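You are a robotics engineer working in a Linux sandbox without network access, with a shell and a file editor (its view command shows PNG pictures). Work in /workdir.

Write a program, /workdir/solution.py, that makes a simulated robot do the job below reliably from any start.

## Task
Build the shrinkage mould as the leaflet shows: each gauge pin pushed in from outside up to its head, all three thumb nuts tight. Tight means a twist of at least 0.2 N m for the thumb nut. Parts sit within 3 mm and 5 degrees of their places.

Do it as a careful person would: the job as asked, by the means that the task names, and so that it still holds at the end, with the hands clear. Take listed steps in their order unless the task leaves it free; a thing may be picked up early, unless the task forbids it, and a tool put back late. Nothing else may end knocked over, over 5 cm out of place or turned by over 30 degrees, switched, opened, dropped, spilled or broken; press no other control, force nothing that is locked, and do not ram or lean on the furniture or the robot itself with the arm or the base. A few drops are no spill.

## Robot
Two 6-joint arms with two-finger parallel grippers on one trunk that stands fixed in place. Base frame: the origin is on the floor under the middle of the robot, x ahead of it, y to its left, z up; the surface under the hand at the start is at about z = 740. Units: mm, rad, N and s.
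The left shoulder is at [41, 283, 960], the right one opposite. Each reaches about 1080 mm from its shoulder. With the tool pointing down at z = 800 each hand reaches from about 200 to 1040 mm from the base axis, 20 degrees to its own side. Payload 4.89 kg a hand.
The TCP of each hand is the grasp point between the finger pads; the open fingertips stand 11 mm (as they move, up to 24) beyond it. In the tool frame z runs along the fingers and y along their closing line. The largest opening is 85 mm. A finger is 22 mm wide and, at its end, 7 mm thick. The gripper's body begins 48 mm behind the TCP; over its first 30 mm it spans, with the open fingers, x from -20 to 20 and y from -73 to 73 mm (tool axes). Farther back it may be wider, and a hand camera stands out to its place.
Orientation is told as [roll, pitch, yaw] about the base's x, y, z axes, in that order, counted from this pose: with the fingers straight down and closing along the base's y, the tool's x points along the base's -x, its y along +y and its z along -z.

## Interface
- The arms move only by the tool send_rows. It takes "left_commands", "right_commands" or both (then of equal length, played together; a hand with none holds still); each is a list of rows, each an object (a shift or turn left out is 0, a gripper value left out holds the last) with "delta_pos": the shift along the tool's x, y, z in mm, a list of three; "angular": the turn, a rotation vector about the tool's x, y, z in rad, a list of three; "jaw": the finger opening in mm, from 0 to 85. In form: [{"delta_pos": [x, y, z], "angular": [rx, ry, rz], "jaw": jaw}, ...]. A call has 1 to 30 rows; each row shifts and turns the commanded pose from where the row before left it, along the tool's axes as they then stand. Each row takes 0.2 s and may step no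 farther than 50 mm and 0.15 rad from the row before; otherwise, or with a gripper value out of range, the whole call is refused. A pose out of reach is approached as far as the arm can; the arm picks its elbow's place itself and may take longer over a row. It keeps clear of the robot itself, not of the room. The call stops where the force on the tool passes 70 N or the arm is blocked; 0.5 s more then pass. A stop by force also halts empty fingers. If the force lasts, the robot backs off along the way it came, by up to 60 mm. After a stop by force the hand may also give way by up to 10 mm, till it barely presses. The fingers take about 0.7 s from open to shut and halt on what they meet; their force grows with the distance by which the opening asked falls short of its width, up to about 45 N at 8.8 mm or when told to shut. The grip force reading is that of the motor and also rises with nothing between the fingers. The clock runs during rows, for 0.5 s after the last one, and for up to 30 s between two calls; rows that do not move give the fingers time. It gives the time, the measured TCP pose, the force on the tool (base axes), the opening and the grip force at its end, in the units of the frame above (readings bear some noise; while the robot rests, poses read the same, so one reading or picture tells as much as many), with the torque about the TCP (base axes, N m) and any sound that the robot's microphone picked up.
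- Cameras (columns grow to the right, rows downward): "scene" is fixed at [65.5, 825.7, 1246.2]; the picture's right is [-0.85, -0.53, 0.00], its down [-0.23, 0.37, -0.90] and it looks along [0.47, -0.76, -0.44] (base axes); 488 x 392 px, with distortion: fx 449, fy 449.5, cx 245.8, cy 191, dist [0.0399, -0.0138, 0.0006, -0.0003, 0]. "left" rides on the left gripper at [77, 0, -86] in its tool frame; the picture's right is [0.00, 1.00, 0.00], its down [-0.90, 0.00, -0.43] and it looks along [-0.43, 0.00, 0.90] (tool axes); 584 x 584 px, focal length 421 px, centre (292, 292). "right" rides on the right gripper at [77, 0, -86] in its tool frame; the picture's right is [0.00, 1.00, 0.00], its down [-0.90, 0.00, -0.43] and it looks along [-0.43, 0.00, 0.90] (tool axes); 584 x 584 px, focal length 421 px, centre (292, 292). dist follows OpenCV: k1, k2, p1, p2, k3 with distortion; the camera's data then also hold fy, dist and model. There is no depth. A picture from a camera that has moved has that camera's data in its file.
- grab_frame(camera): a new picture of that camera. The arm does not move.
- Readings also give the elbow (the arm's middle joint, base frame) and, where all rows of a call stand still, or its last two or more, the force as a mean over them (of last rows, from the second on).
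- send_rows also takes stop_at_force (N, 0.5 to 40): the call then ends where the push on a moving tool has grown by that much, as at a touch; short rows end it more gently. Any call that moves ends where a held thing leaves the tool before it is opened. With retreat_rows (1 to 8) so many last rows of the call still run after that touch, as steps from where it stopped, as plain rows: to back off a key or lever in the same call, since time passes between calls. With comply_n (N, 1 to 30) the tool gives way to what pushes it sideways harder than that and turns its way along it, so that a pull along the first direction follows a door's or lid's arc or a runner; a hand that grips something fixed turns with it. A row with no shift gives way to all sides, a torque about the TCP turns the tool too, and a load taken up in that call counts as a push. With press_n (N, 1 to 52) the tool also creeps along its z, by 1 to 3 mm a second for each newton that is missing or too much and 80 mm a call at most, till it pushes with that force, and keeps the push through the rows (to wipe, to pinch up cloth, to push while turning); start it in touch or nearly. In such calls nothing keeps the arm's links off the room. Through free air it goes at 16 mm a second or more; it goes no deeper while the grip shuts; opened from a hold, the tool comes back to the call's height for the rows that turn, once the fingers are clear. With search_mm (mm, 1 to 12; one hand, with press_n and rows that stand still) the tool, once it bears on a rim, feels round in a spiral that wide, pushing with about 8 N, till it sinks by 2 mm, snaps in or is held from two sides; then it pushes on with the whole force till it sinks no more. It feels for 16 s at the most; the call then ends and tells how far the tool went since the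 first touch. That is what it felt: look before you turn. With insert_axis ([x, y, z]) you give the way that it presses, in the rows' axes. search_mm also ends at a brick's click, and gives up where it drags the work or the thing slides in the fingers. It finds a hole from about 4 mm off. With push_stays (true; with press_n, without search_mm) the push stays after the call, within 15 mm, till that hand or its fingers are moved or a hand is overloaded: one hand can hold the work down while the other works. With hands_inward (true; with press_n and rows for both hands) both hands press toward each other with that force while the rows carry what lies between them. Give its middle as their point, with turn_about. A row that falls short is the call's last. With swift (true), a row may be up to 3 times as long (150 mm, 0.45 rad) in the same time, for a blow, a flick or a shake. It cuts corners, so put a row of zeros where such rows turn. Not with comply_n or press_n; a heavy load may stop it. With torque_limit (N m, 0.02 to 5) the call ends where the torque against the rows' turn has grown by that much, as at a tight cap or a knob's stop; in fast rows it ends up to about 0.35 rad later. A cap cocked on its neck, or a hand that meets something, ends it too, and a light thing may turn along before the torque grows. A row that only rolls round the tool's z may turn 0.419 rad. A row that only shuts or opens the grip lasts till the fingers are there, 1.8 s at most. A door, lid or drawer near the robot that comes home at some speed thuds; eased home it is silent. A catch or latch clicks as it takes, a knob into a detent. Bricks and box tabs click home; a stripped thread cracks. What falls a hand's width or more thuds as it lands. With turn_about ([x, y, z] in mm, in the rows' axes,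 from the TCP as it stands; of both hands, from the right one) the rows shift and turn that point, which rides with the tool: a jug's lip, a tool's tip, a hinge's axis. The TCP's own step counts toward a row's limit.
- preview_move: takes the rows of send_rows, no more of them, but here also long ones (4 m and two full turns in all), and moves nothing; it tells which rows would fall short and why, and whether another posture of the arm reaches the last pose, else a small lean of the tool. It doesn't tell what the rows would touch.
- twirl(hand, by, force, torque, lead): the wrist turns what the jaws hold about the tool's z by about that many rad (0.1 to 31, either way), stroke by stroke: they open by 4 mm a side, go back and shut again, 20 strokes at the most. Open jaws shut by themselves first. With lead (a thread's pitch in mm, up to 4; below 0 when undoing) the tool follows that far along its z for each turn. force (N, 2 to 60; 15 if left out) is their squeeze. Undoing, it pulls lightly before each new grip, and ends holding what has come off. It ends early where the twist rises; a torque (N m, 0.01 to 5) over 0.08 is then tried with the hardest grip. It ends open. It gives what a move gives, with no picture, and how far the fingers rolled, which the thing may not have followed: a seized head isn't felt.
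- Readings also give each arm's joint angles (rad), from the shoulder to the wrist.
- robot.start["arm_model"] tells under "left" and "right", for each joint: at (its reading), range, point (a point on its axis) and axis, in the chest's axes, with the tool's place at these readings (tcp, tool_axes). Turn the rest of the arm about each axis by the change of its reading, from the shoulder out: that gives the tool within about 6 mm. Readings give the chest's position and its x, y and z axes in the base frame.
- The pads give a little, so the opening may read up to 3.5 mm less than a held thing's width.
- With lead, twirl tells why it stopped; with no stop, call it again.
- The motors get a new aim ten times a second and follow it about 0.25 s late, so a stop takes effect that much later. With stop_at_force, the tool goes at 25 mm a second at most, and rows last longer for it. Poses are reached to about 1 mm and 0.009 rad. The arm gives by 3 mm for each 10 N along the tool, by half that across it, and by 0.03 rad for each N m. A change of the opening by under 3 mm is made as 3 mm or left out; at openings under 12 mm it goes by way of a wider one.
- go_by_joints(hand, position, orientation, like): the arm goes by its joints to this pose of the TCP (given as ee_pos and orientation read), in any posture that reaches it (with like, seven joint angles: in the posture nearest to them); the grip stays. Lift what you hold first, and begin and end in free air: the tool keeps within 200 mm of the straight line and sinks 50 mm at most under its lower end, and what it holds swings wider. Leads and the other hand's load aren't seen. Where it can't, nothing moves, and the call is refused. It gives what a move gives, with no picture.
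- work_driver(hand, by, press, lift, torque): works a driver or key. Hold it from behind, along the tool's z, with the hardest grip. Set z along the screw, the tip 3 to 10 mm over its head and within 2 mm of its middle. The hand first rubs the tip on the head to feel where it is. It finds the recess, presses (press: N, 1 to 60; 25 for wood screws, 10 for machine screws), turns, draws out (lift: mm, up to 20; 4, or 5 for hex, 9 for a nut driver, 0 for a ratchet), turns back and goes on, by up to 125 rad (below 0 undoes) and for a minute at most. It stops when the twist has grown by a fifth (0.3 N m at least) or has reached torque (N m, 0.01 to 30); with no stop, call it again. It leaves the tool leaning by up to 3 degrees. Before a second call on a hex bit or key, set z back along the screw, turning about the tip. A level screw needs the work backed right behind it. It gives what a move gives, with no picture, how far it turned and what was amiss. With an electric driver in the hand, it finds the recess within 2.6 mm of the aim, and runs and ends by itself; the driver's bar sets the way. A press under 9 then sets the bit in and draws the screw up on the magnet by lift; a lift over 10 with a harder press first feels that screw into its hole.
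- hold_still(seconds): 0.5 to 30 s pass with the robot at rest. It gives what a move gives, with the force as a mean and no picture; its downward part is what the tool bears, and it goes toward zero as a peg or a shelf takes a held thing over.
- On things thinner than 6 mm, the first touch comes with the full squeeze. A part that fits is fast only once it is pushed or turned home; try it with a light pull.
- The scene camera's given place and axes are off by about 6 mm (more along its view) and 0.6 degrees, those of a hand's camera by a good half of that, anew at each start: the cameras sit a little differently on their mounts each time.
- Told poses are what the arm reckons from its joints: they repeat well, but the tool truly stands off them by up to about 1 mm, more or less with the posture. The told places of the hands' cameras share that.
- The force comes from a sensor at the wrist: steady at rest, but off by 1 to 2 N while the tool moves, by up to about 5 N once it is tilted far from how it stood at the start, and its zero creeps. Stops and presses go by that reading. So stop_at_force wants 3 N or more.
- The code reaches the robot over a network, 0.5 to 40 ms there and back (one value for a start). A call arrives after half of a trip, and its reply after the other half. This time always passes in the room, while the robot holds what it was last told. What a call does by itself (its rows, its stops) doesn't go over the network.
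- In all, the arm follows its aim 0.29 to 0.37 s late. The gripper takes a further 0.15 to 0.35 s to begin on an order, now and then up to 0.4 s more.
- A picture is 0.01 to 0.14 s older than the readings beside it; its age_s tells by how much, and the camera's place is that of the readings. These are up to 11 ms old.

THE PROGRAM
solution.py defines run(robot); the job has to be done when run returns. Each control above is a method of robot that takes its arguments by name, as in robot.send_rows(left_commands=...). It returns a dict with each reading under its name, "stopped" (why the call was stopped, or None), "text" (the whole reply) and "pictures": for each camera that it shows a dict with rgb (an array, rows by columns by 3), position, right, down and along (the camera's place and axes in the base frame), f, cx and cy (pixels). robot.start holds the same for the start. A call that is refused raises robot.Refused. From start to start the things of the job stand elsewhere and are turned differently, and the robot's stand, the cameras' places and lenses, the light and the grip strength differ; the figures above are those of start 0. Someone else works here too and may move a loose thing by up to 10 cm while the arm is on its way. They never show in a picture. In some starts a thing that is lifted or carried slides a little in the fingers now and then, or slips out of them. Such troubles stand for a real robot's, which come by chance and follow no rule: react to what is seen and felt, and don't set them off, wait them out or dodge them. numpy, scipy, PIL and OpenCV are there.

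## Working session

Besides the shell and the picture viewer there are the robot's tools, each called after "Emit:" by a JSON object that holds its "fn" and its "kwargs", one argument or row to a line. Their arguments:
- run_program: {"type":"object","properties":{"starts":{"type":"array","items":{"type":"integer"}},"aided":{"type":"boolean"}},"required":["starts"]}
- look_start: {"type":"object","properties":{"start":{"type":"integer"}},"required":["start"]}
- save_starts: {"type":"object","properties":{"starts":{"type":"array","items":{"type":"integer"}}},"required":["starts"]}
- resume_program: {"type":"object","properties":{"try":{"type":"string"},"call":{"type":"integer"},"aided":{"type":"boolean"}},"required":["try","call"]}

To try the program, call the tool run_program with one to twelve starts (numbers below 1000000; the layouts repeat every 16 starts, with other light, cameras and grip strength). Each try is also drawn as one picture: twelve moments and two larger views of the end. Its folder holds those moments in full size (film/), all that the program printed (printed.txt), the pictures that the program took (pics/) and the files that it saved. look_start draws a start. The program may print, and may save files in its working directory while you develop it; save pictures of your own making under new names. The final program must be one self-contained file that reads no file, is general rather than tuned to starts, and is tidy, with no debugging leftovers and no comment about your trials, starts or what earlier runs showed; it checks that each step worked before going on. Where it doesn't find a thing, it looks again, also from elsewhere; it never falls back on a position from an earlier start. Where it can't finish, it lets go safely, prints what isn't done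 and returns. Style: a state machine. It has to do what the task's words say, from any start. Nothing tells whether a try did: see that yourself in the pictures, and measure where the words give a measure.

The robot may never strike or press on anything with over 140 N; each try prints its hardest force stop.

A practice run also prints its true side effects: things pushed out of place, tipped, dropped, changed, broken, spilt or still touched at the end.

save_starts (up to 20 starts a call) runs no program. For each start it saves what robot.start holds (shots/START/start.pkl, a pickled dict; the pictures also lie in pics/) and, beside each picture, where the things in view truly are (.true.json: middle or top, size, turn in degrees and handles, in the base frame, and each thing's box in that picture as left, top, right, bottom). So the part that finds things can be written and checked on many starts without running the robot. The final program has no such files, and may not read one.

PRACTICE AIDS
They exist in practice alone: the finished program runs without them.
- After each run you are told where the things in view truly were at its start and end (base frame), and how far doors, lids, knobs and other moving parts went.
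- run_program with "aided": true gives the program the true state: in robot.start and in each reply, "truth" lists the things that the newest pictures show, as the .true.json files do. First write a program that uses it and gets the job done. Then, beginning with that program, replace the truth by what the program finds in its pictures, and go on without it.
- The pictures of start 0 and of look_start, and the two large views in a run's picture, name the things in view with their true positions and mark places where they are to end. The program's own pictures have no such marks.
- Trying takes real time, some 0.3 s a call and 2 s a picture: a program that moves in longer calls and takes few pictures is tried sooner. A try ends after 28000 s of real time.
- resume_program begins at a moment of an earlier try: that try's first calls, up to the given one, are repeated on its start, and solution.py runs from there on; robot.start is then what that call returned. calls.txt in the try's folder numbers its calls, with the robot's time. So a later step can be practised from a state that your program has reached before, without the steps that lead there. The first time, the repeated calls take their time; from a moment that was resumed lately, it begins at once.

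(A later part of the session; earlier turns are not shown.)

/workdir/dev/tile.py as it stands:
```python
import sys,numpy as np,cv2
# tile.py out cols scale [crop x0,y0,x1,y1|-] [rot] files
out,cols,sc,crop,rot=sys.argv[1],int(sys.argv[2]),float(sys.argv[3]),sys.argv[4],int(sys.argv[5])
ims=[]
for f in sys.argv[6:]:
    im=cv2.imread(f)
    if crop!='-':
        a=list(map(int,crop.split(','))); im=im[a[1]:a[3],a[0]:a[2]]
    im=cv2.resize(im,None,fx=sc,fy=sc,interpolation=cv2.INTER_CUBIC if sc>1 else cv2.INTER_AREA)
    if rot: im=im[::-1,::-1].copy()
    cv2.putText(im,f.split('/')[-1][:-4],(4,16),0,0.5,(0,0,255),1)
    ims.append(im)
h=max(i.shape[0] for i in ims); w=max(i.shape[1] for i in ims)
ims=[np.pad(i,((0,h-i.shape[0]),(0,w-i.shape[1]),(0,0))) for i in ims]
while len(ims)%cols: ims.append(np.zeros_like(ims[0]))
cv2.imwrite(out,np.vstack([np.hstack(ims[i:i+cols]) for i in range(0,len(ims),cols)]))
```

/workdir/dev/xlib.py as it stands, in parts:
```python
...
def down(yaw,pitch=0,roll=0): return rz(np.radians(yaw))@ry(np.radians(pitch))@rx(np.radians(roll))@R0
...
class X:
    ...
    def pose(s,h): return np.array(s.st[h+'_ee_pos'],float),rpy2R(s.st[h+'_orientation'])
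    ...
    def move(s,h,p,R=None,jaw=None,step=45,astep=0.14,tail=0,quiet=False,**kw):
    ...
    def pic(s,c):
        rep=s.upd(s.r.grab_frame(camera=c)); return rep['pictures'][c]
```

View /workdir/view/a.png

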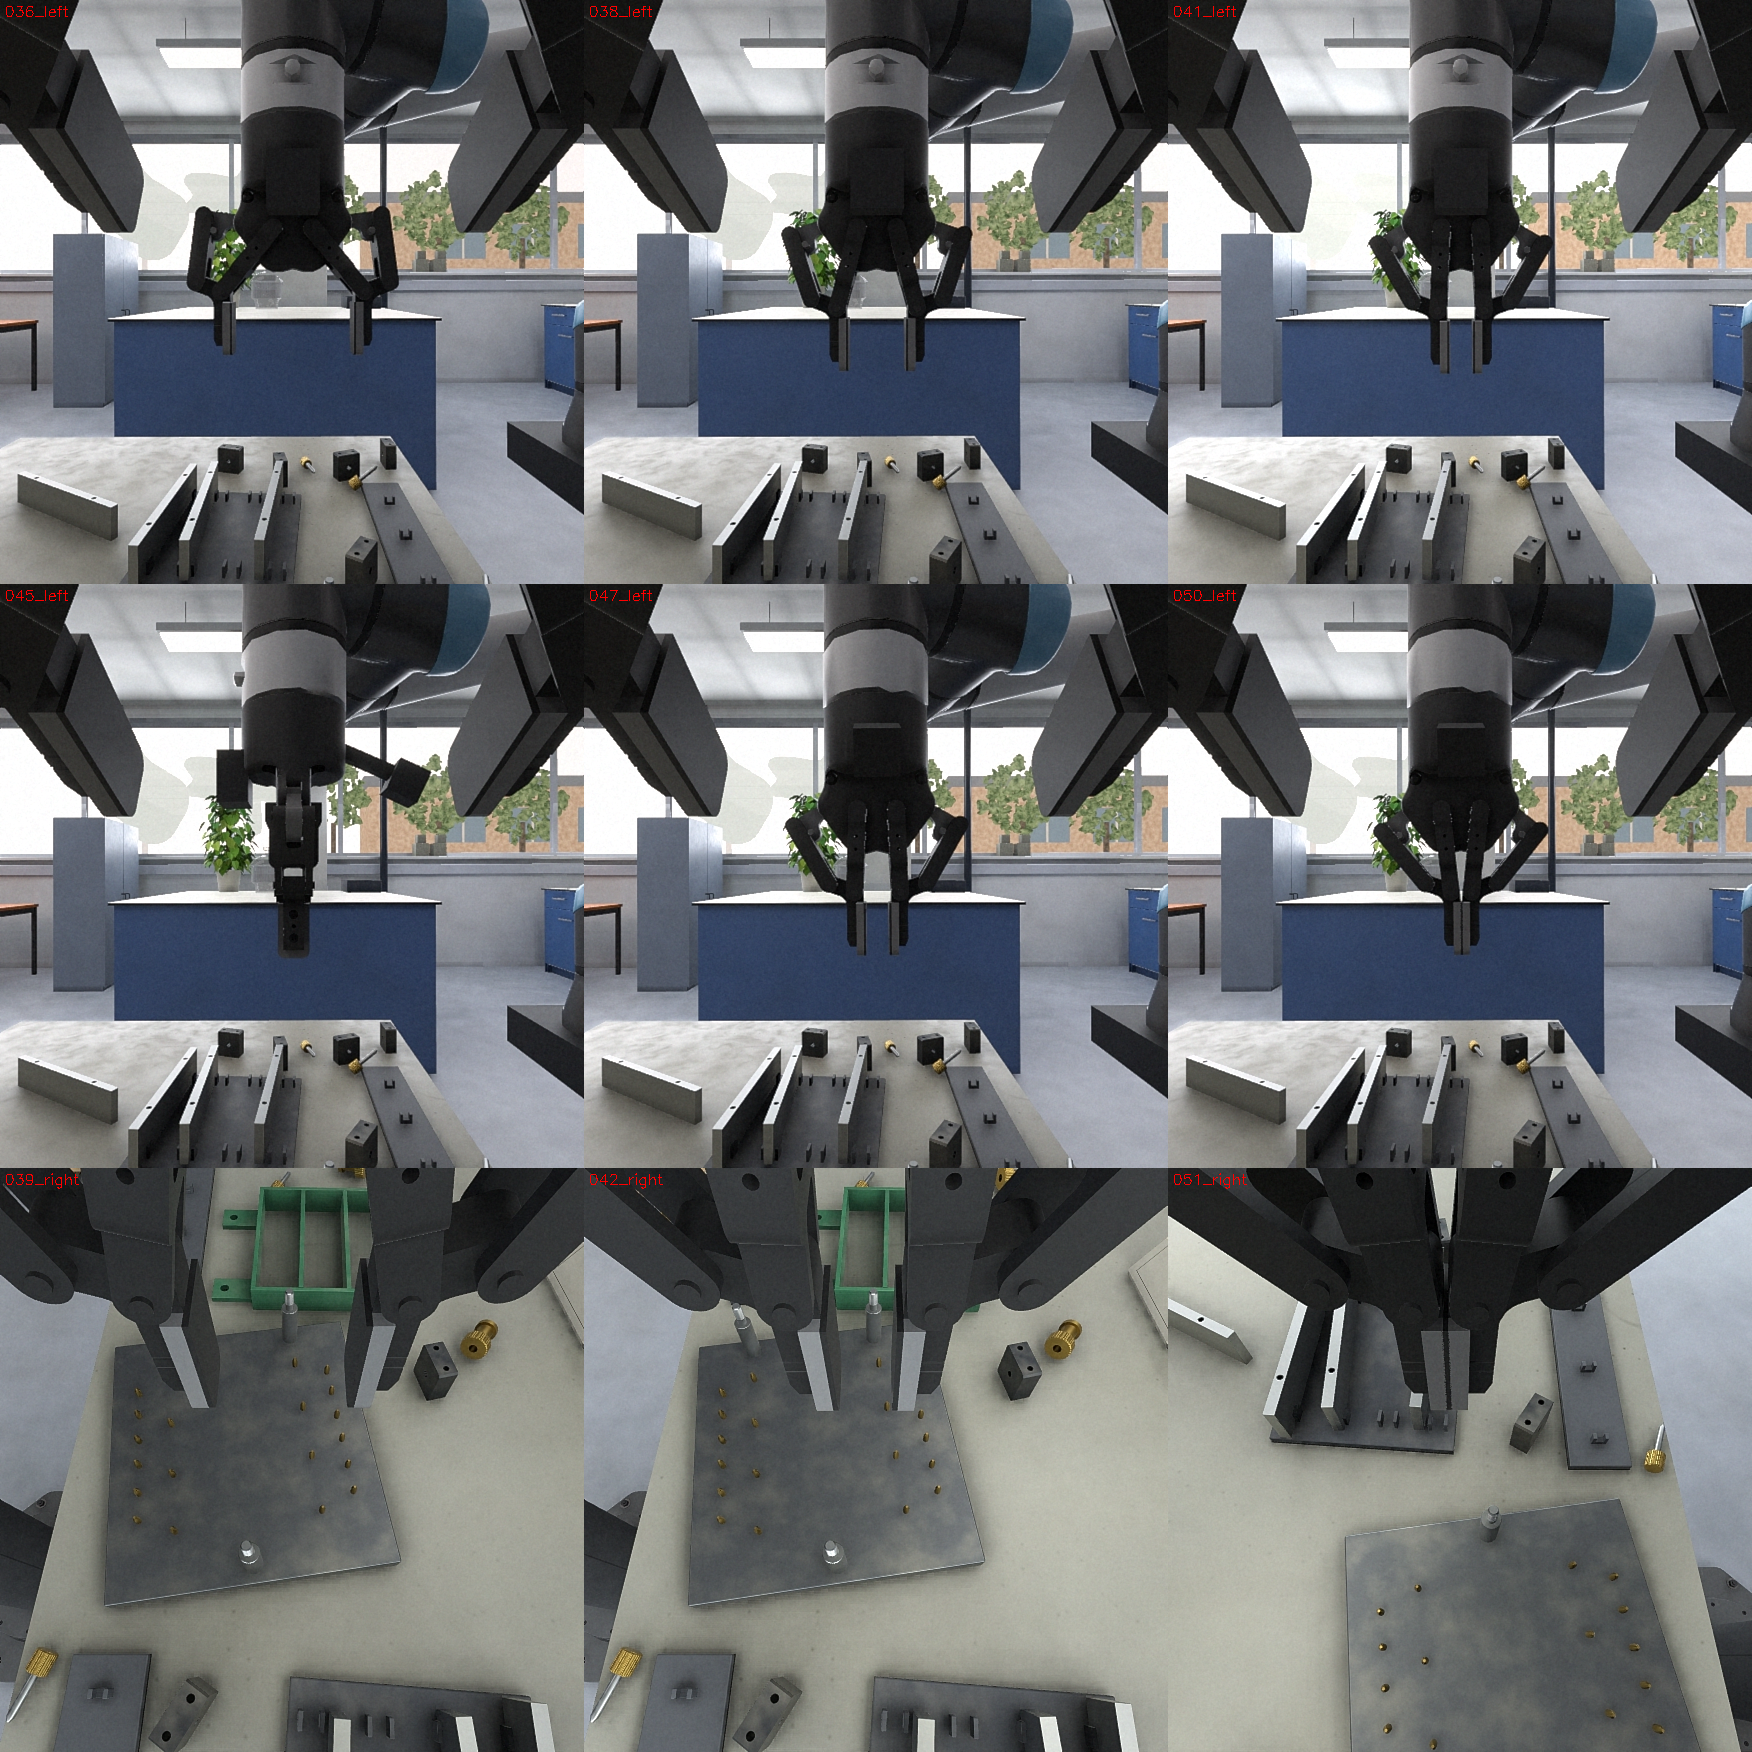

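```bash
cd /workdir; python3 - <<'E'
import cv2,numpy as np,json
from scipy.spatial.transform import Rotation as Rot
P='runs/004_start0/pics/'
out=[]
for f,off in (('041_left',11),('045_left',0),('036_left',11)):
    c=json.load(open(P+f+'.json')); im=cv2.imread(P+f+'.png')
    s=4
    u,v=np.meshgrid(np.arange(-85*s,105*s)/s,np.arange(-130*s,35*s)/s)
    X=np.stack([550-u+0.2,-100+off+0*u,1000-v],-1)-c['position']
    z=X@c['along']; mx=(X@c['right']/z*c['f']+c['cx']-.5).astype('f'); my=(X@c['down']/z*c['f']+c['cy']-.5).astype('f')
    o=cv2.remap(im,mx,my,cv2.INTER_CUBIC); o=(255*(o/255.)**0.6).astype('uint8')
    for k in range(-80,105,10):
        cv2.line(o,((k+85)*s,0),((k+85)*s,o.shape[0]),(0,0,255) if k%50==0 else (0,200,200),1)
    for k in range(-130,35,10):
        cv2.line(o,(0,(k+130)*s),(o.shape[1],(k+130)*s),(0,0,255) if k%50==0 else (0,200,200),1)
    out.append(o)
cv2.imwrite('view/a.png',np.hstack(out[:2]))
E
cat > dev/e3.py <<'E'
def run(robot):
    x=X(robot)
    b=[t for t in robot.start['truth'] if t['name']=='mould base'][0]['centre']
    def mv(h,p,R): x.move(h,p,R,tail=1,quiet=True,step=49,astep=0.149)
    mv('right',[480,-480,1060],down(0,25)); mv('left',[480,480,1060],down(0,25))
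    for h,sg in (('right',-1),('left',1)):
        for px,py,pi in ((480,460,25),(700,460,25),(860,420,10),(860,130,10),(700,150,25),(480,150,25)):
            mv(h,[px,sg*py,1060],down(0,pi)); x.pic(h)
        for yaw,pitch,roll,d in ((0,25,0,270),(-sg*0+70,25,0,270),(-70,25,0,270),(0,-5,0,250),(0,15,25*sg,250)):
            R=down(yaw,pitch,roll); al=R@np.array([-.4305,0,.9026])
            cam=np.array([b[0],b[1],752])-al*d+R@np.array([-.9026,0,-.4305])*35
            p=cam-R@np.array([77,0,-86]); mv(h,p,R); x.pic(h)
            e=np.linalg.norm(x.pose(h)[0]-p)
            if e>3 or x.last['stopped']: print(h,yaw,pitch,roll,'short',e)
        mv(h,[b[0]-100,b[1],1060],down(0,15)); mv(h,[480,sg*480,1060],down(0,25))
E
cat dev/xlib.py dev/e3.py > solution.py
```

```text
(no output)
```

View /workdir/view/a.png

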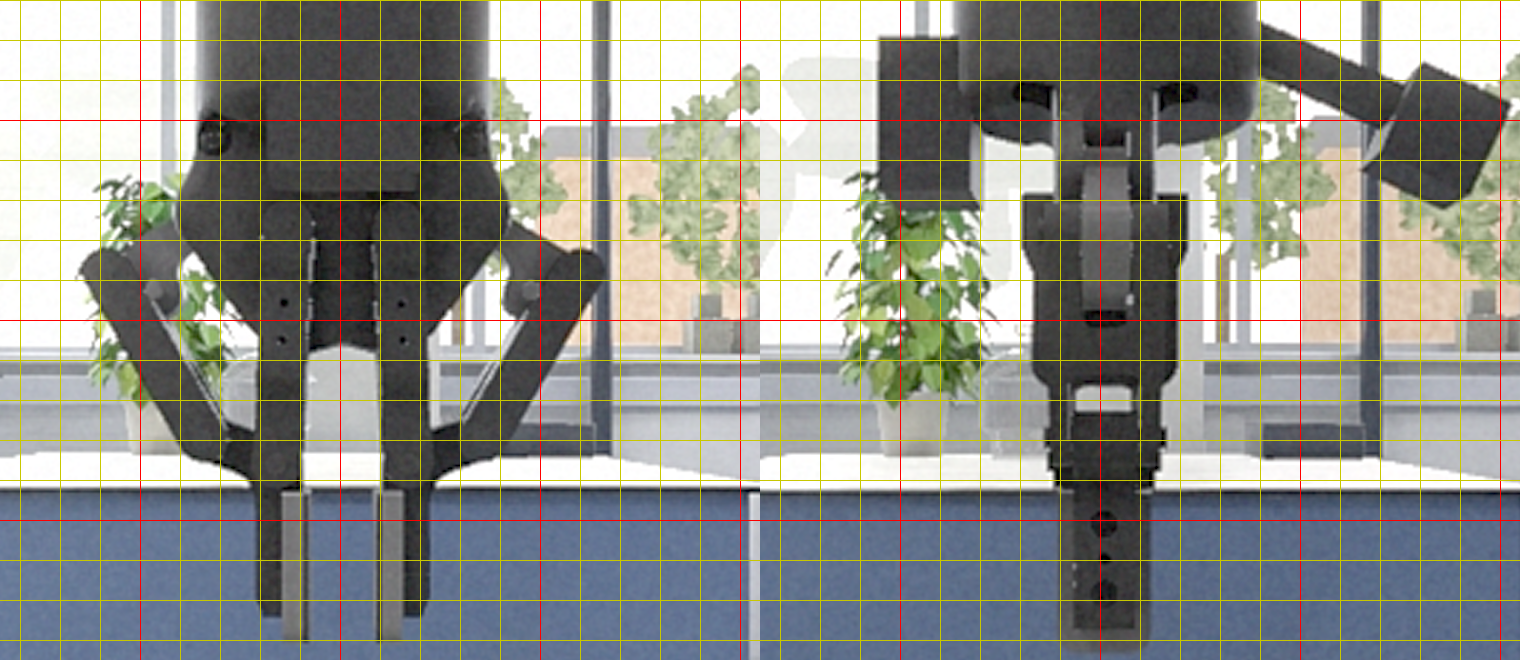

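Emit:
{"fn": "run_program", "kwargs": {
  "starts": [0,1,2,3,4,5,6,7],
  "aided": true
}}

```text
start 0: the program ran to its end; ended at 62 s after 50 calls; force stops 0; side effects: none; picture: runs/005_start0/film.png
truly, at the start (base frame, mm): mould base middle [507.0, -3.0, 778.0], turned -172.0 degrees; mould wall middle [576.0, -309.0, 768.0], turned -94.0 degrees; mould wall middle [847.0, -343.0, 760.0], turned -29.0 degrees; mould wall middle [660.0, -308.0, 768.0], turned -88.0 degrees; mould wall middle [698.0, -301.0, 768.0], turned -94.0 degrees; end block middle [482.0, -211.0, 760.0], turned 148.0 degrees; gauge pin middle [805.0, 371.0, 748.0], turned -152.0 degrees; end block middle [688.0, 69.0, 760.0], turned -166.0 degrees; gauge pin middle [539.0, 380.0, 748.0], turned -115.0 degrees; end block middle [388.0, -506.0, 760.0], turned -177.0 degrees; gauge pin middle [504.0, 472.0, 748.0], turned 7.0 degrees; end block middle [569.0, -443.0, 760.0], turned 10.0 degrees; gauge pin middle [366.0, -195.0, 748.0], turned 69.0 degrees; end block middle [651.0, -486.0, 760.0], turned 72.0 degrees; gauge pin middle [444.0, -416.0, 761.0], turned 0.0 degrees; end block middle [465.0, -459.0, 760.0], turned 112.0 degrees
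truly, at the end (base frame, mm): mould base middle [507.0, -3.0, 778.0], turned -172.0 degrees; mould wall middle [576.0, -309.0, 768.0], turned -94.0 degrees; mould wall middle [847.0, -343.0, 760.0], turned -29.0 degrees; mould wall middle [660.0, -308.0, 768.0], turned -88.0 degrees; mould wall middle [698.0, -301.0, 768.0], turned -94.0 degrees; end block middle [482.0, -211.0, 760.0], turned 148.0 degrees; gauge pin middle [805.0, 371.0, 748.0], turned -152.0 degrees; end block middle [688.0, 69.0, 760.0], turned -166.0 degrees; gauge pin middle [539.0, 380.0, 748.0], turned -115.0 degrees; end block middle [388.0, -506.0, 760.0], turned -177.0 degrees; gauge pin middle [504.0, 472.0, 748.0], turned 7.0 degrees; end block middle [569.0, -443.0, 760.0], turned 10.0 degrees; gauge pin middle [366.0, -195.0, 748.0], turned 69.0 degrees; end block middle [651.0, -486.0, 760.0], turned 72.0 degrees; gauge pin middle [444.0, -416.0, 761.0], turned 0.0 degrees; end block middle [465.0, -459.0, 760.0], turned 112.0 degrees

start 1: the program ran to its end; ended at 56 s after 50 calls; force stops 0; side effects: none; picture: runs/005_start1/film.png
truly, at the start (base frame, mm): mould base middle [745.0, -34.0, 778.0], turned 92.0 degrees; mould wall middle [674.0, -290.0, 768.0], turned -90.0 degrees; mould wall middle [720.0, -290.0, 768.0], turned -90.0 degrees; mould wall middle [766.0, -290.0, 768.0], turned -90.0 degrees; mould wall middle [812.0, -290.0, 768.0], turned -90.0 degrees; end block middle [869.0, -286.0, 760.0], turned 26.0 degrees; gauge pin middle [591.0, 436.0, 748.0], turned -22.0 degrees; end block middle [571.0, 34.0, 760.0], turned 132.0 degrees; gauge pin middle [461.0, 243.0, 748.0], turned -99.0 degrees; end block middle [564.0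, -546.0, 760.0], turned -95.0 degrees; gauge pin middle [519.0, 143.0, 748.0], turned 134.0 degrees; end block middle [604.0, -317.0, 760.0], turned 29.0 degrees; gauge pin middle [603.0, -398.0, 748.0], turned -157.0 degrees; end block middle [713.0, -482.0, 760.0], turned -105.0 degrees; gauge pin middle [533.0, -82.0, 748.0], turned 68.0 degrees; end block middle [696.0, -434.0, 760.0], turned 96.0 degrees
truly, at the end (base frame, mm): mould base middle [745.0, -34.0, 778.0], turned 92.0 degrees; mould wall middle [674.0, -290.0, 768.0], turned -90.0 degrees; mould wall middle [720.0, -290.0, 768.0], turned -90.0 degrees; mould wall middle [766.0, -290.0, 768.0], turned -90.0 degrees; mould wall middle [812.0, -290.0, 768.0], turned -90.0 degrees; end block middle [869.0, -286.0, 760.0], turned 26.0 degrees; gauge pin middle [591.0, 436.0, 748.0], turned -22.0 degrees; end block middle [571.0, 34.0, 760.0], turned 132.0 degrees; gauge pin middle [461.0, 243.0, 748.0], turned -99.0 degrees; end block middle [564.0, -546.0, 760.0], turned -95.0 degrees; gauge pin middle [519.0, 143.0, 748.0], turned 134.0 degrees; end block middle [604.0, -317.0, 760.0], turned 29.0 degrees; gauge pin middle [603.0, -398.0, 748.0], turned -157.0 degrees; end block middle [713.0, -482.0, 760.0], turned -105.0 degrees; gauge pin middle [533.0, -82.0, 748.0], turned 68.0 degrees; end block middle [696.0, -434.0, 760.0], turned 96.0 degrees
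right 0 25 0 short 55.67049694923603
right 70 25 0 short 79.92974294701344
right 0 15 -25 short 25.063520443078772
left 0 25 0 short 90.94828041017391
left -70 25 0 short 81.2054129161957
left 0 15 25 short 40.0615517474208

start 2: the program ran to its end; ended at 60 s after 50 calls; force stops 0; side effects: none; picture: runs/005_start2/film.png
truly, at the start (base frame, mm): mould base middle [525.0, -50.0, 778.0], turned -90.0 degrees; mould wall middle [519.0, -342.0, 768.0], turned -92.0 degrees; mould wall middle [597.0, -293.0, 768.0], turned -77.0 degrees; mould wall middle [720.0, -80.0, 760.0], turned -85.0 degrees; mould wall middle [657.0, -348.0, 768.0], turned -92.0 degrees; end block middle [727.0, -255.0, 760.0], turned -37.0 degrees; gauge pin middle [345.0, -14.0, 748.0], turned -111.0 degrees; end block middle [347.0, -102.0, 760.0], turned -146.0 degrees; gauge pin middle [332.0, 220.0, 756.0], turned 1.0 degrees; end block middle [727.0, -382.0, 760.0], turned -177.0 degrees; gauge pin middle [450.0, 316.0, 748.0], turned -91.0 degrees; end block middle [433.0, -496.0, 760.0], turned 8.0 degrees; gauge pin middle [409.0, -570.0, 748.0], turned 22.0 degrees; end block middle [647.0, -543.0, 760.0], turned -125.0 degrees; gauge pin middle [460.0, -231.0, 748.0], turned 103.0 degrees; end block middle [576.0, -540.0, 760.0], turned -82.0 degrees
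truly, at the end (base frame, mm): mould base middle [525.0, -50.0, 778.0], turned -90.0 degrees; mould wall middle [519.0, -342.0, 768.0], turned -92.0 degrees; mould wall middle [597.0, -293.0, 768.0], turned -77.0 degrees; mould wall middle [720.0, -80.0, 760.0], turned -85.0 degrees; mould wall middle [657.0, -348.0, 768.0], turned -92.0 degrees; end block middle [727.0, -255.0, 760.0], turned -37.0 degrees; gauge pin middle [345.0, -14.0, 748.0], turned -111.0 degrees; end block middle [347.0, -102.0, 760.0], turned -146.0 degrees; gauge pin middle [332.0, 220.0, 756.0], turned 1.0 degrees; end block middle [727.0, -382.0, 760.0], turned -177.0 degrees; gauge pin middle [450.0, 316.0, 748.0], turned -91.0 degrees; end block middle [433.0, -496.0, 760.0], turned 8.0 degrees; gauge pin middle [409.0, -570.0, 748.0], turned 22.0 degrees; end block middle [647.0, -543.0, 760.0], turned -125.0 degrees; gauge pin middle [460.0, -231.0, 748.0], turned 103.0 degrees; end block middle [576.0, -540.0, 760.0], turned -82.0 degrees

start 3: the program ran to its end; ended at 58 s after 50 calls; force stops 0; side effects: none; picture: runs/005_start3/film.png
truly, at the start (base frame, mm): mould base middle [649.0, 111.0, 778.0], turned 93.0 degrees; mould wall middle [573.0, -178.0, 768.0], turned -90.0 degrees; mould wall middle [619.0, -178.0, 768.0], turned -90.0 degrees; mould wall middle [665.0, -178.0, 768.0], turned -90.0 degrees; mould wall middle [711.0, -178.0, 768.0], turned -90.0 degrees; end block middle [437.0, 167.0, 760.0], turned -39.0 degrees; gauge pin middle [393.0, 365.0, 756.0], turned -79.0 degrees; end block middle [668.0, -347.0, 760.0], turned -52.0 degrees; gauge pin middle [565.0, 609.0, 748.0], turned -52.0 degrees; end block middle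 [774.0, -133.0, 760.0], turned -7.0 degrees; gauge pin middle [473.0, 503.0, 748.0], turned -90.0 degrees; end block middle [361.0, -249.0, 760.0], turned 5.0 degrees; gauge pin middle [610.0, -365.0, 748.0], turned 60.0 degrees; end block middle [461.0, 101.0, 760.0], turned 157.0 degrees; gauge pin middle [545.0, -428.0, 748.0], turned -79.0 degrees; end block middle [497.0, -307.0, 760.0], turned 61.0 degrees
truly, at the end (base frame, mm): mould base middle [649.0, 111.0, 778.0], turned 93.0 degrees; mould wall middle [573.0, -178.0, 768.0], turned -90.0 degrees; mould wall middle [619.0, -178.0, 768.0], turned -90.0 degrees; mould wall middle [665.0, -178.0, 768.0], turned -90.0 degrees; mould wall middle [711.0, -178.0, 768.0], turned -90.0 degrees; end block middle [437.0, 167.0, 760.0], turned -39.0 degrees; gauge pin middle [393.0, 365.0, 756.0], turned -79.0 degrees; end block middle [668.0, -347.0, 760.0], turned -52.0 degrees; gauge pin middle [565.0, 609.0, 748.0], turned -52.0 degrees; end block middle [774.0, -133.0, 760.0], turned -7.0 degrees; gauge pin middle [473.0, 503.0, 748.0], turned -90.0 degrees; end block middle [361.0, -249.0, 760.0], turned 5.0 degrees; gauge pin middle [610.0, -365.0, 748.0], turned 60.0 degrees; end block middle [461.0, 101.0, 760.0], turned 157.0 degrees; gauge pin middle [545.0, -428.0, 748.0], turned -79.0 degrees; end block middle [497.0, -307.0, 760.0], turned 61.0 degrees
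right 0 25 0 short 40.2727191138828
right 70 25 0 short 90.73526008387066
right 0 15 -25 short 31.5929112757097

start 4: the program ran to its end; ended at 55 s after 50 calls; force stops 0; side effects: none; picture: runs/005_start4/film.png
truly, at the start (base frame, mm): mould base middle [718.0, 42.0, 778.0], turned 179.0 degrees; mould wall middle [832.0, -111.0, 760.0], turned -177.0 degrees; mould wall middle [770.0, -240.0, 768.0], turned -90.0 degrees; mould wall middle [816.0, -240.0, 768.0], turned -90.0 degrees; mould wall middle [935.0, -263.0, 765.0], turned 19.0 degrees; end block middle [667.0, -372.0, 760.0], turned 150.0 degrees; gauge pin middle [761.0, 547.0, 748.0], turned 92.0 degrees; end block middle [946.0, 15.0, 760.0], turned 131.0 degrees; gauge pin middle [548.0, 124.0, 748.0], turned 173.0 degrees; end block middle [671.0, -266.0, 760.0], turned -134.0 degrees; gauge pin middle [654.0, 283.0, 748.0], turned 140.0 degrees; end block middle [560.0, 15.0, 760.0], turned -89.0 degrees; gauge pin middle [556.0, -135.0, 756.0], turned 27.0 degrees; end block middle [545.0, -402.0, 760.0], turned -81.0 degrees; gauge pin middle [692.0, -436.0, 748.0], turned -94.0 degrees; end block middle [819.0, -426.0, 760.0], turned -68.0 degrees
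truly, at the end (base frame, mm): mould base middle [718.0, 42.0, 778.0], turned 179.0 degrees; mould wall middle [832.0, -111.0, 760.0], turned -177.0 degrees; mould wall middle [770.0, -240.0, 768.0], turned -90.0 degrees; mould wall middle [816.0, -240.0, 768.0], turned -90.0 degrees; mould wall middle [935.0, -263.0, 765.0], turned 19.0 degrees; end block middle [667.0, -372.0, 760.0], turned 150.0 degrees; end block middle [946.0, 15.0, 760.0], turned 131.0 degrees; gauge pin middle [548.0, 124.0, 748.0], turned 173.0 degrees; end block middle [671.0, -266.0, 760.0], turned -134.0 degrees; gauge pin middle [654.0, 283.0, 748.0], turned 140.0 degrees; end block middle [560.0, 15.0, 760.0], turned -89.0 degrees; gauge pin middle [556.0, -135.0, 756.0], turned 27.0 degrees; end block middle [545.0, -402.0, 760.0], turned -81.0 degrees; gauge pin middle [692.0, -436.0, 748.0], turned -94.0 degrees; end block middle [819.0, -426.0, 760.0], turned -68.0 degrees; gauge pin middle [553.0, -235.0, 756.0], turned -88.0 degrees
right 0 25 0 short 67.20086026033458
right 70 25 0 short 97.03462570680881
right 0 15 -25 short 33.71999487943498
left 0 25 0 short 21.916703010363197
left -70 25 0 short 39.510086974833094
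left 0 15 25 short 14.820309643528194

start 5: the program ran to its end; ended at 61 s after 50 calls; force stops 0; side effects: none; picture: runs/005_start5/film.png
truly, at the start (base frame, mm): mould base middle [492.0, 17.0, 778.0], turned -88.0 degrees; mould wall middle [480.0, -246.0, 768.0], turned -96.0 degrees; mould wall middle [742.0, -344.0, 760.0], turned -94.0 degrees; mould wall middle [572.0, -256.0, 768.0], turned -96.0 degrees; mould wall middle [678.0, -151.0, 760.0], turned -85.0 degrees; end block middle [714.0, 44.0, 760.0], turned -5.0 degrees; gauge pin middle [616.0, 433.0, 748.0], turned 95.0 degrees; end block middle [731.0, -207.0, 760.0], turned -81.0 degrees; gauge pin middle [481.0, 400.0, 748.0], turned 85.0 degrees; end block middle [445.0, -435.0, 760.0], turned -54.0 degrees; gauge pin middle [423.0, 459.0, 748.0], turned -141.0 degrees; end block middle [504.0, -571.0, 760.0], turned 55.0 degrees; gauge pin middle [413.0, -176.0, 748.0], turned -46.0 degrees; end block middle [647.0, -490.0, 760.0], turned 120.0 degrees; gauge pin middle [323.0, -65.0, 748.0], turned 56.0 degrees; end block middle [519.0, -480.0, 760.0], turned -161.0 degrees
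truly, at the end (base frame, mm): mould base middle [492.0, 17.0, 778.0], turned -88.0 degrees; mould wall middle [480.0, -246.0, 768.0], turned -96.0 degrees; mould wall middle [742.0, -344.0, 760.0], turned -94.0 degrees; mould wall middle [572.0, -256.0, 768.0], turned -96.0 degrees; mould wall middle [678.0, -151.0, 760.0], turned -85.0 degrees; end block middle [714.0, 44.0, 760.0], turned -5.0 degrees; gauge pin middle [616.0, 433.0, 748.0], turned 95.0 degrees; end block middle [731.0, -207.0, 760.0], turned -81.0 degrees; gauge pin middle [481.0, 400.0, 748.0], turned 85.0 degrees; end block middle [445.0, -435.0, 760.0], turned -54.0 degrees; gauge pin middle [423.0, 459.0, 748.0], turned -141.0 degrees; end block middle [504.0, -571.0, 760.0], turned 55.0 degrees; gauge pin middle [413.0, -176.0, 748.0], turned -46.0 degrees; end block middle [647.0, -490.0, 760.0], turned 120.0 degrees; gauge pin middle [323.0, -65.0, 748.0], turned 56.0 degrees; end block middle [519.0, -480.0, 760.0], turned -161.0 degrees

start 6: the program ran to its end; ended at 61 s after 50 calls; force stops 0; side effects: none; picture: runs/005_start6/film.png
truly, at the start (base frame, mm): mould base middle [575.0, 0.0, 778.0], turned -90.0 degrees; mould wall middle [545.0, -269.0, 760.0], turned 88.0 degrees; mould wall middle [774.0, -289.0, 760.0], turned 101.0 degrees; mould wall middle [666.0, -290.0, 768.0], turned -90.0 degrees; mould wall middle [712.0, -290.0, 768.0], turned -90.0 degrees; end block middle [510.0, -328.0, 760.0], turned -3.0 degrees; gauge pin middle [419.0, 140.0, 748.0], turned -109.0 degrees; end block middle [749.0, -7.0, 760.0], turned -160.0 degrees; gauge pin middle [551.0, 453.0, 748.0], turned 67.0 degrees; end block middle [578.0,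 -430.0, 760.0], turned 82.0 degrees; gauge pin middle [377.0, 122.0, 748.0], turned -93.0 degrees; end block middle [500.0, -451.0, 760.0], turned 98.0 degrees; gauge pin middle [641.0, -147.0, 748.0], turned -158.0 degrees; end block middle [731.0, -456.0, 760.0], turned 109.0 degrees; gauge pin middle [499.0, -398.0, 748.0], turned -64.0 degrees; end block middle [451.0, -501.0, 760.0], turned 112.0 degrees
truly, at the end (base frame, mm): mould base middle [575.0, 0.0, 778.0], turned -90.0 degrees; mould wall middle [545.0, -269.0, 760.0], turned 88.0 degrees; mould wall middle [774.0, -289.0, 760.0], turned 101.0 degrees; mould wall middle [666.0, -290.0, 768.0], turned -90.0 degrees; mould wall middle [712.0, -290.0, 768.0], turned -90.0 degrees; end block middle [510.0, -328.0, 760.0], turned -3.0 degrees; gauge pin middle [419.0, 140.0, 748.0], turned -109.0 degrees; end block middle [749.0, -7.0, 760.0], turned -160.0 degrees; gauge pin middle [551.0, 453.0, 748.0], turned 67.0 degrees; end block middle [578.0, -430.0, 760.0], turned 82.0 degrees; gauge pin middle [377.0, 122.0, 748.0], turned -93.0 degrees; end block middle [500.0, -451.0, 760.0], turned 98.0 degrees; gauge pin middle [641.0, -147.0, 748.0], turned -158.0 degrees; end block middle [731.0, -456.0, 760.0], turned 109.0 degrees; gauge pin middle [499.0, -398.0, 748.0], turned -64.0 degrees; end block middle [451.0, -501.0, 760.0], turned 112.0 degrees

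start 7: the program ran to its end; ended at 62 s after 50 calls; force stops 0; side effects: none; picture: runs/005_start7/film.png
truly, at the start (base frame, mm): mould base middle [580.0, -9.0, 778.0], turned -1.0 degrees; mould wall middle [595.0, -319.0, 760.0], turned 92.0 degrees; mould wall middle [692.0, -373.0, 768.0], turned 91.0 degrees; mould wall middle [716.0, -290.0, 768.0], turned -90.0 degrees; mould wall middle [881.0, -346.0, 760.0], turned 42.0 degrees; end block middle [739.0, -80.0, 760.0], turned 88.0 degrees; gauge pin middle [465.0, 333.0, 756.0], turned 5.0 degrees; end block middle [806.0, -14.0, 760.0], turned -128.0 degrees; gauge pin middle [708.0, 436.0, 748.0], turned -26.0 degrees; end block middle [458.0, -507.0, 760.0], turned -96.0 degrees; gauge pin middle [790.0, 64.0, 748.0], turned -86.0 degrees; end block middle [526.0, -522.0, 760.0], turned -83.0 degrees; gauge pin middle [535.0, -342.0, 748.0], turned 52.0 degrees; end block middle [561.0, -236.0, 760.0], turned 179.0 degrees; gauge pin middle [670.0, -514.0, 748.0], turned 119.0 degrees; end block middle [536.0, -422.0, 760.0], turned 113.0 degrees
truly, at the end (base frame, mm): mould base middle [580.0, -9.0, 778.0], turned -1.0 degrees; mould wall middle [595.0, -319.0, 760.0], turned 92.0 degrees; mould wall middle [692.0, -373.0, 768.0], turned 91.0 degrees; mould wall middle [716.0, -290.0, 768.0], turned -90.0 degrees; mould wall middle [881.0, -346.0, 760.0], turned 42.0 degrees; end block middle [739.0, -80.0, 760.0], turned 88.0 degrees; gauge pin middle [465.0, 333.0, 756.0], turned 5.0 degrees; end block middle [806.0, -14.0, 760.0], turned -128.0 degrees; gauge pin middle [708.0, 436.0, 748.0], turned -26.0 degrees; end block middle [458.0, -507.0, 760.0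], turned -96.0 degrees; gauge pin middle [790.0, 64.0, 748.0], turned -86.0 degrees; end block middle [526.0, -522.0, 760.0], turned -83.0 degrees; gauge pin middle [535.0, -342.0, 748.0], turned 52.0 degrees; end block middle [561.0, -236.0, 760.0], turned 179.0 degrees; gauge pin middle [670.0, -514.0, 748.0], turned 119.0 degrees; end block middle [536.0, -422.0, 760.0], turned 113.0 degrees
```

```bash
cd /workdir
P=runs/005_start4/pics; python3 dev/tile.py view/a.png 4 0.8 - 0 $(ls $P/0*_right.png | tail -n +2) $(ls $P/0*_left.png | sed -n 3p)
```

```text
(no output)
```

View /workdir/view/a.png

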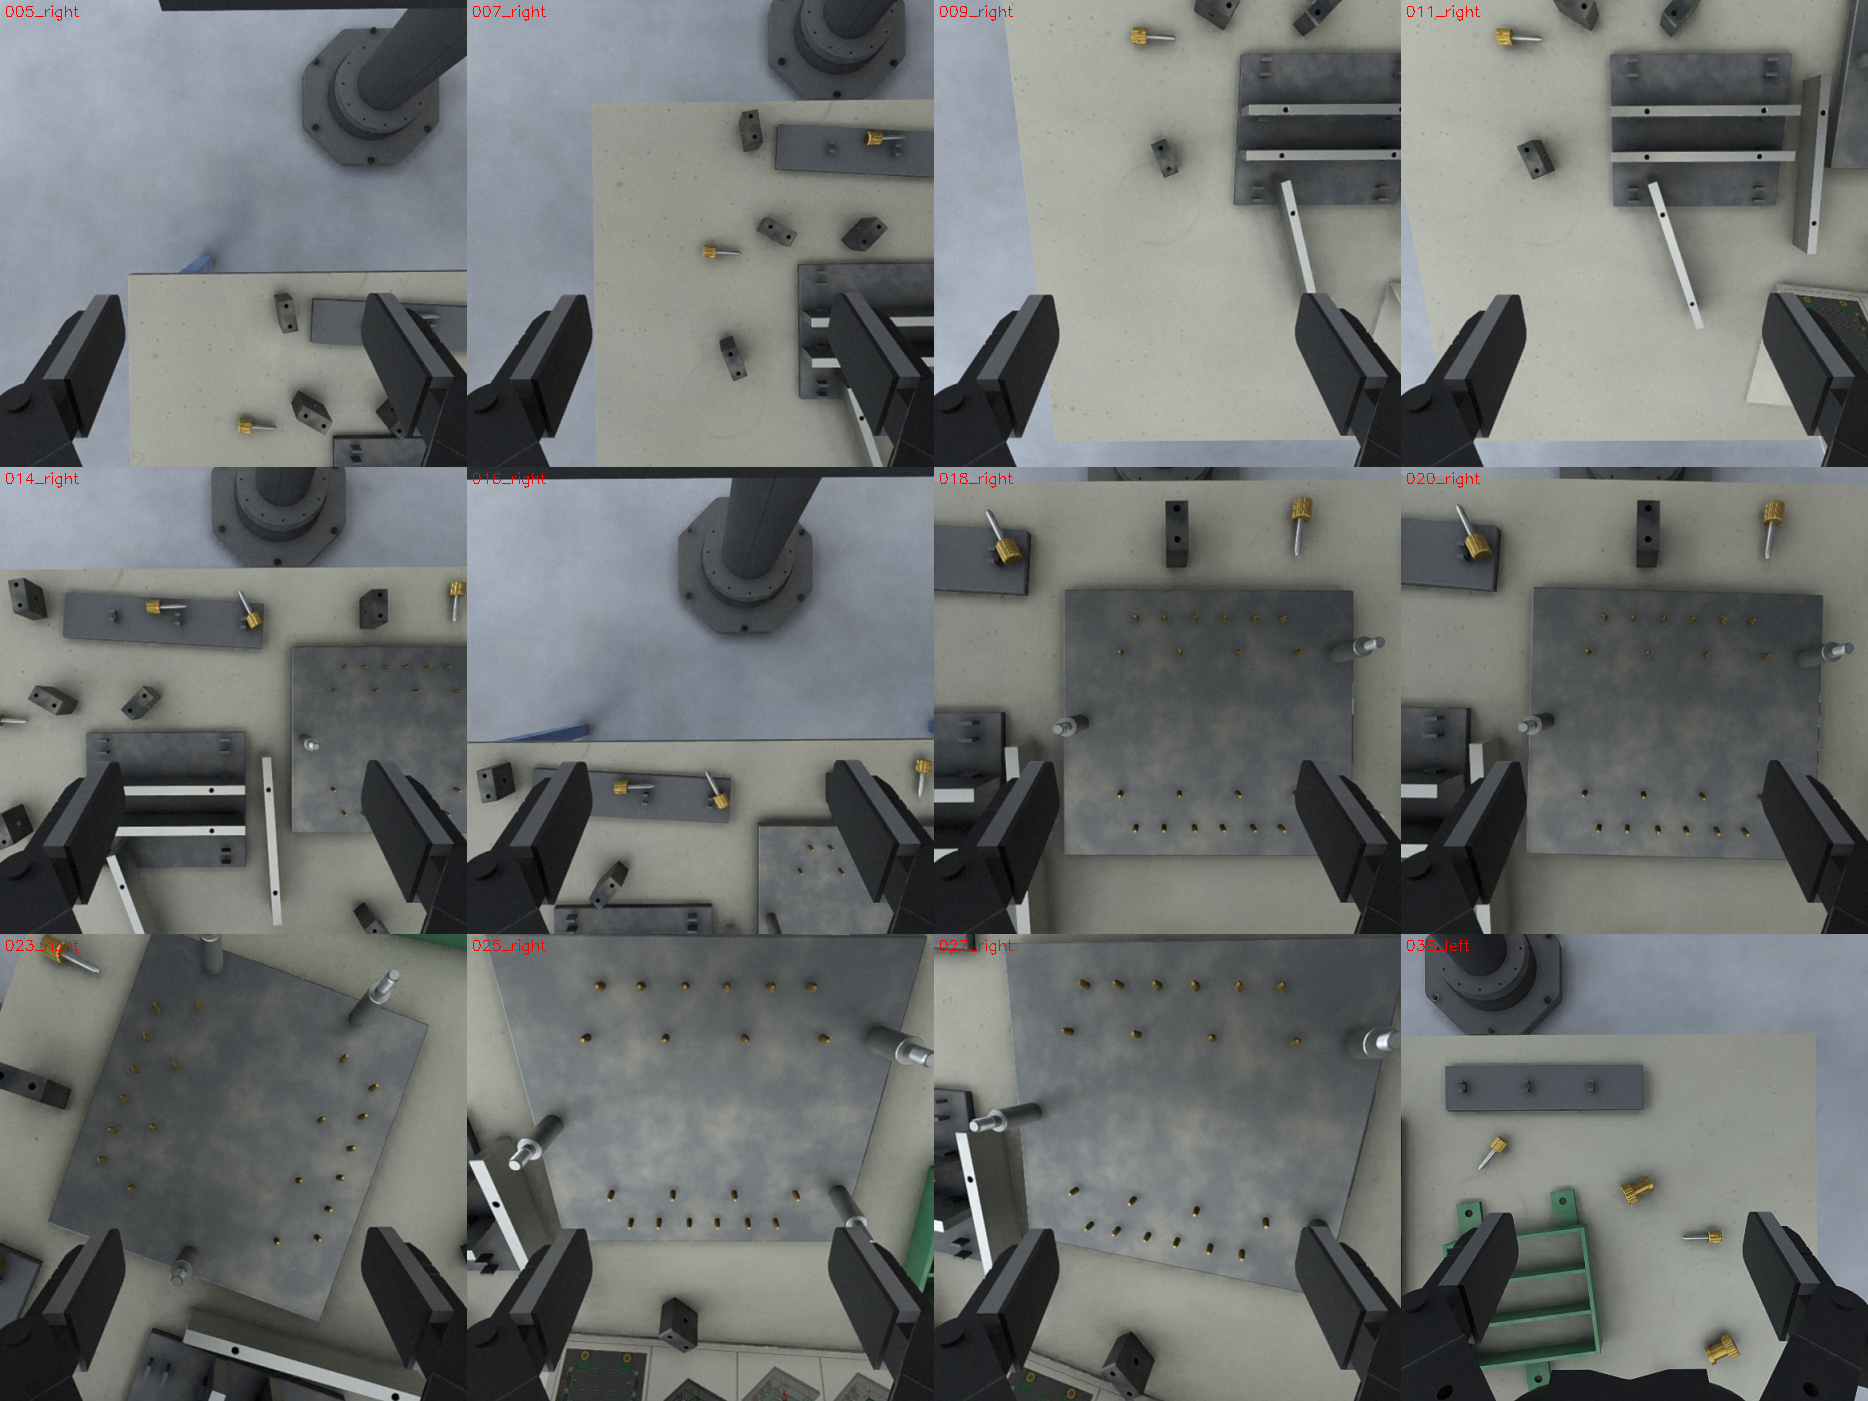

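```bash
cd /workdir; cat > dev/ba.py <<'E'
import numpy as np,cv2,json,glob,sys
from scipy.spatial.transform import Rotation as Rot
from scipy.optimize import least_squares
np.set_printoptions(precision=2,suppress=True,linewidth=200)
def load(f):
    c=json.load(open(f[:-4]+'.json')); c['rgb']=cv2.imread(f)[:,:,::-1].astype('f')
    c['R']=np.array([c['right'],c['down'],c['along']]).T; c['p']=np.array(c['position']); return c
def proj(c,X,cal):
    R=c['R']@Rot.from_rotvec(cal[3:6]*1e-3).as_matrix(); p=c['p']+c['R']@cal[:3]
    q=(X-p)@R; return q[:,:2]/q[:,2:]*c['f']*(1+(cal[6]*1e-3 if len(cal)>6 else 0))+291.5
def blobs(c,mode):
    im=cv2.GaussianBlur(c['rgb'],(0,0),0.6)
    q=np.log((im[...,0]+im[...,1])/2+6)-np.log(im[...,2]+6)
    bg=cv2.medianBlur(np.clip(q*128+128,0,255).astype('uint8'),41).astype('f')/128-1
    d=q-bg
    n,lab,st,ce=cv2.connectedComponentsWithStats((d>0.3).astype('uint8'))
    out=[]
    for i in range(1,n):
        if not 12<st[i,4]<500: continue
        x,y,w,h=st[i,:4]; 
        if x<5 or y<5 or x+w>579 or y+h>579: continue
        sl=np.s_[y-5:y+h+5,x-5:x+w+5]
        m=(lab[sl]==i).astype('uint8'); md=cv2.dilate(m,np.ones((5,5)))>0
        ring=~md
        if mode==0:
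            pk=np.percentile(d[sl][m>0],80); wt=np.clip((d[sl]/pk-0.25)/0.45,0,1)*md
        else:
            p=im[sl]; Y=(p[...,0]+p[...,1])/2; core=d[sl]>np.percentile(d[sl][m>0],60)
            r=p[...,2][core].sum()/Y[core].sum(); N=p[...,2]-r*Y; a=1-N/np.median(N[ring]); wt=np.clip((a-0.35)/0.4,0,1)*md
        yy,xx=np.mgrid[sl]; out.append([(wt*xx).sum()/wt.sum(),(wt*yy).sum()/wt.sum()])
    return np.array(out)
D=np.array([[sx*60,y,0] for sx in(-1,1) for y in(-75,-25,25,75)]+[[sx*89,y+e,0] for sx in(-1,1) for y in(-50,0,50) for e in(-13,13)],float)
B={0:(507,-3,-172),1:(745,-34,92),2:(525,-50,-90),3:(649,111,93),4:(718,42,179),5:(492,17,-88),6:(575,0,-90),7:(580,-9,-1)}
def world(D,b): return D@Rot.from_rotvec([0,0,np.radians(b[3])]).as_matrix().T+b[:3]
if __name__=='__main__':
  for mode in (0,1):
    Ds=[]
    for s in range(8):
      for h in ('right','left'):
        cs=[load(f) for f in sorted(glob.glob(f'runs/005_start{s}/pics/*_{h}.png'))[-5:]]
        bl=[blobs(c,mode) for c in cs]
        x=np.r_[np.zeros(6),B[s][0],B[s][1],758,B[s][2]]
        for thr in (12,6,2.5):
            M=[]
            for c,b in zip(cs,bl):
                P=proj(c,world(D,x[6:]),x[:6]); dd=np.linalg.norm(P[:,None]-b[None],axis=2); ok=dd.min(1)<thr
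                M.append((np.where(ok)[0],b[dd.argmin(1)[ok]]))
            res=lambda x,D=D:np.concatenate([(proj(c,world(D[i],x[6:]),x[:6])-u).ravel() for c,(i,u) in zip(cs,M)]+[x[:3]/30,x[3:6]/60])
            x=least_squares(res,x,loss='soft_l1',f_scale=0.5).x
        r=res(x)[:-6]
        dD=least_squares(lambda d:np.r_[res(x,D+d.reshape(-1,3)),d*0.05],np.zeros(60)).x.reshape(-1,3); Ds.append(dD)
        print(mode,s,h,'n',len(r)//2,'rms %.2f'%r.std(),x[:6],x[6:]-[B[s][0],B[s][1],0,B[s][2]])
    print(np.median(Ds,0).T)
E
python3 dev/ba.py
```

```text
0 0 right n 99 rms 0.94 [-3.75  1.05 -2.38 12.09  1.94 11.66] [  0.65   0.88 760.85  -0.25]
0 0 left n 100 rms 0.95 [ 1.88  4.92  5.78  4.4  -4.36 -3.58] [  0.27   0.08 759.35   0.65]
0 1 right n 96 rms 0.91 [  0.54   0.1   -1.85   2.25  -6.12 -12.11] [  0.51   0.15 760.27   0.27]
0 1 left n 98 rms 0.89 [-0.34 -1.25 -5.2   4.83  0.94 -2.82] [  0.15  -0.09 759.48   0.14]
0 2 right n 100 rms 0.96 [-4.04 -1.36  6.52 -3.47  2.21  5.17] [ -0.07  -0.28 760.63  -0.07]
0 2 left n 100 rms 0.95 [-1.22  2.92  0.43  2.33  2.62 -9.16] [ -0.17  -0.58 759.95   0.71]
0 3 right n 99 rms 0.91 [-2.42 -1.15 -3.2   2.15 -2.47  0.37] [ -0.58   0.2  761.03   0.36]
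0 3 left n 99 rms 0.90 [ 4.95 -2.22 -0.06 -1.21 -4.61 -8.97] [ -0.19   0.08 759.41   0.91]
0 4 right n 98 rms 0.96 [-4.07 -0.85  1.46  1.68  1.55  6.41] [  0.4   -0.42 760.82   0.62]
0 4 left n 98 rms 0.89 [ 1.12  4.05 -4.71  2.78  5.53 -1.9 ] [  0.33  -0.13 758.94   0.92]
0 5 right n 99 rms 0.93 [ 0.88  0.49  2.45  1.15 -1.4   3.35] [ -0.37  -0.12 761.    -0.02]
0 5 left n 98 rms 0.92 [-0.44  1.84 -1.59  5.65 -3.59 -4.73] [  0.01  -0.96 759.66   0.62]
0 6 right n 99 rms 0.95 [-2.49 -0.54  8.24  1.4   0.77  2.65] [ -0.2   -0.14 760.64  -0.32]
0 6 left n 96 rms 0.96 [  0.92  -2.62   3.36   4.83   0.51 -12.32] [ -0.35  -0.69 760.49   0.65]
0 7 right n 100 rms 0.95 [1.83 0.68 4.75 2.83 5.18 1.72] [ -0.23  -0.09 760.13   0.62]
0 7 left n 100 rms 0.91 [-1.21  0.55 -4.01 -0.44  2.31 -4.25] [ -1.03  -0.38 758.87   0.95]
[[-0.03 -0.01 -0.05 -0.04  0.03  0.04  0.04  0.02 -0.02 -0.05 -0.04 -0.03  0.01 -0.02 -0.01  0.03 -0.01  0.03  0.04  0.03]
 [-0.06 -0.02  0.03  0.04 -0.05 -0.02  0.01  0.06  0.97 -1.    1.   -1.    1.02 -0.98  0.97 -1.02  0.99 -0.99  1.01 -0.96]
 [ 0.03  0.04  0.06  0.05 -0.05 -0.02  0.01 -0.01  0.04  0.09 -0.03  0.    0.14  0.05  0.09 -0.07 -0.07  0.02 -0.02 -0.  ]]
1 0 right n 98 rms 0.94 [-4.15  1.55 -2.6  13.89  3.25 12.24] [  0.41   0.99 760.34  -0.28]
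1 0 left n 99 rms 0.93 [ 2.34  4.94  5.56  4.54 -5.58 -6.26] [  0.02   0.18 758.7    0.77]
1 1 right n 96 rms 0.89 [ 0.33 -0.12 -1.9   1.38 -5.45 -9.86] [  0.31   0.3  759.2    0.15]
1 1 left n 98 rms 0.89 [-0.37 -1.03 -5.31  5.68  1.19 -2.96] [ -0.06   0.04 758.87   0.13]
1 2 right n 100 rms 0.96 [-4.35 -1.47  6.38 -3.8   2.99  8.91] [ -0.21  -0.1  760.    -0.28]
1 2 left n 100 rms 0.95 [-0.94  2.73  0.31  1.59  1.42 -8.39] [ -0.31  -0.43 759.24   0.64]
1 3 right n 99 rms 0.91 [-2.41 -1.29 -3.24  1.56 -2.59  2.99] [ -0.7    0.37 760.11   0.21]
1 3 left n 99 rms 0.90 [ 5.52 -2.6  -0.21 -2.59 -6.57 -9.78] [ -0.4    0.24 758.6    0.92]
1 4 right n 98 rms 0.94 [-4.02 -1.12  1.12  0.88  1.38  5.56] [  0.07  -0.29 760.12   0.65]
1 4 left n 98 rms 0.89 [ 1.33  4.26 -4.94  3.58  4.77 -0.97] [  0.06  -0.01 758.36   0.86]
1 5 right n 99 rms 0.92 [ 0.38  0.23  2.29  0.09 -0.06  7.28] [ -0.6   -0.02 760.16  -0.21]
1 5 left n 98 rms 0.92 [-0.08  1.58 -1.71  4.66 -4.81 -5.57] [ -0.22  -0.87 758.85   0.65]
1 6 right n 99 rms 0.96 [-2.94 -0.53  8.08  1.46  2.15  5.23] [ -0.39  -0.06 760.17  -0.45]
1 6 left n 94 rms 0.92 [  1.38  -3.29   3.01   2.4   -0.85 -15.05] [ -0.6   -0.62 759.73   0.76]
1 7 right n 99 rms 0.95 [1.42 0.99 4.56 4.03 6.28 5.09] [ -0.44   0.09 759.52   0.42]
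1 7 left n 99 rms 0.90 [-0.8   0.77 -4.23  0.4   0.91 -4.71] [ -1.25  -0.23 758.28   0.95]
[[-0.02 -0.03 -0.05 -0.02  0.06  0.06  0.05 -0.01  0.01  0.02 -0.02 -0.02  0.01 -0.01 -0.    0.05  0.01  0.05  0.04  0.01]
 [-0.05 -0.02  0.02  0.02 -0.05 -0.    0.03  0.07  0.96 -1.    1.03 -1.    0.97 -1.01  0.99 -1.    1.02 -0.98  1.01 -0.95]
 [ 0.04 -0.17 -0.25  0.15 -0.02 -0.2  -0.13  0.06  0.15  0.18  0.14  0.16  0.14  0.15  0.18 -0.05 -0.03 -0.08  0.02  0.13]]
```

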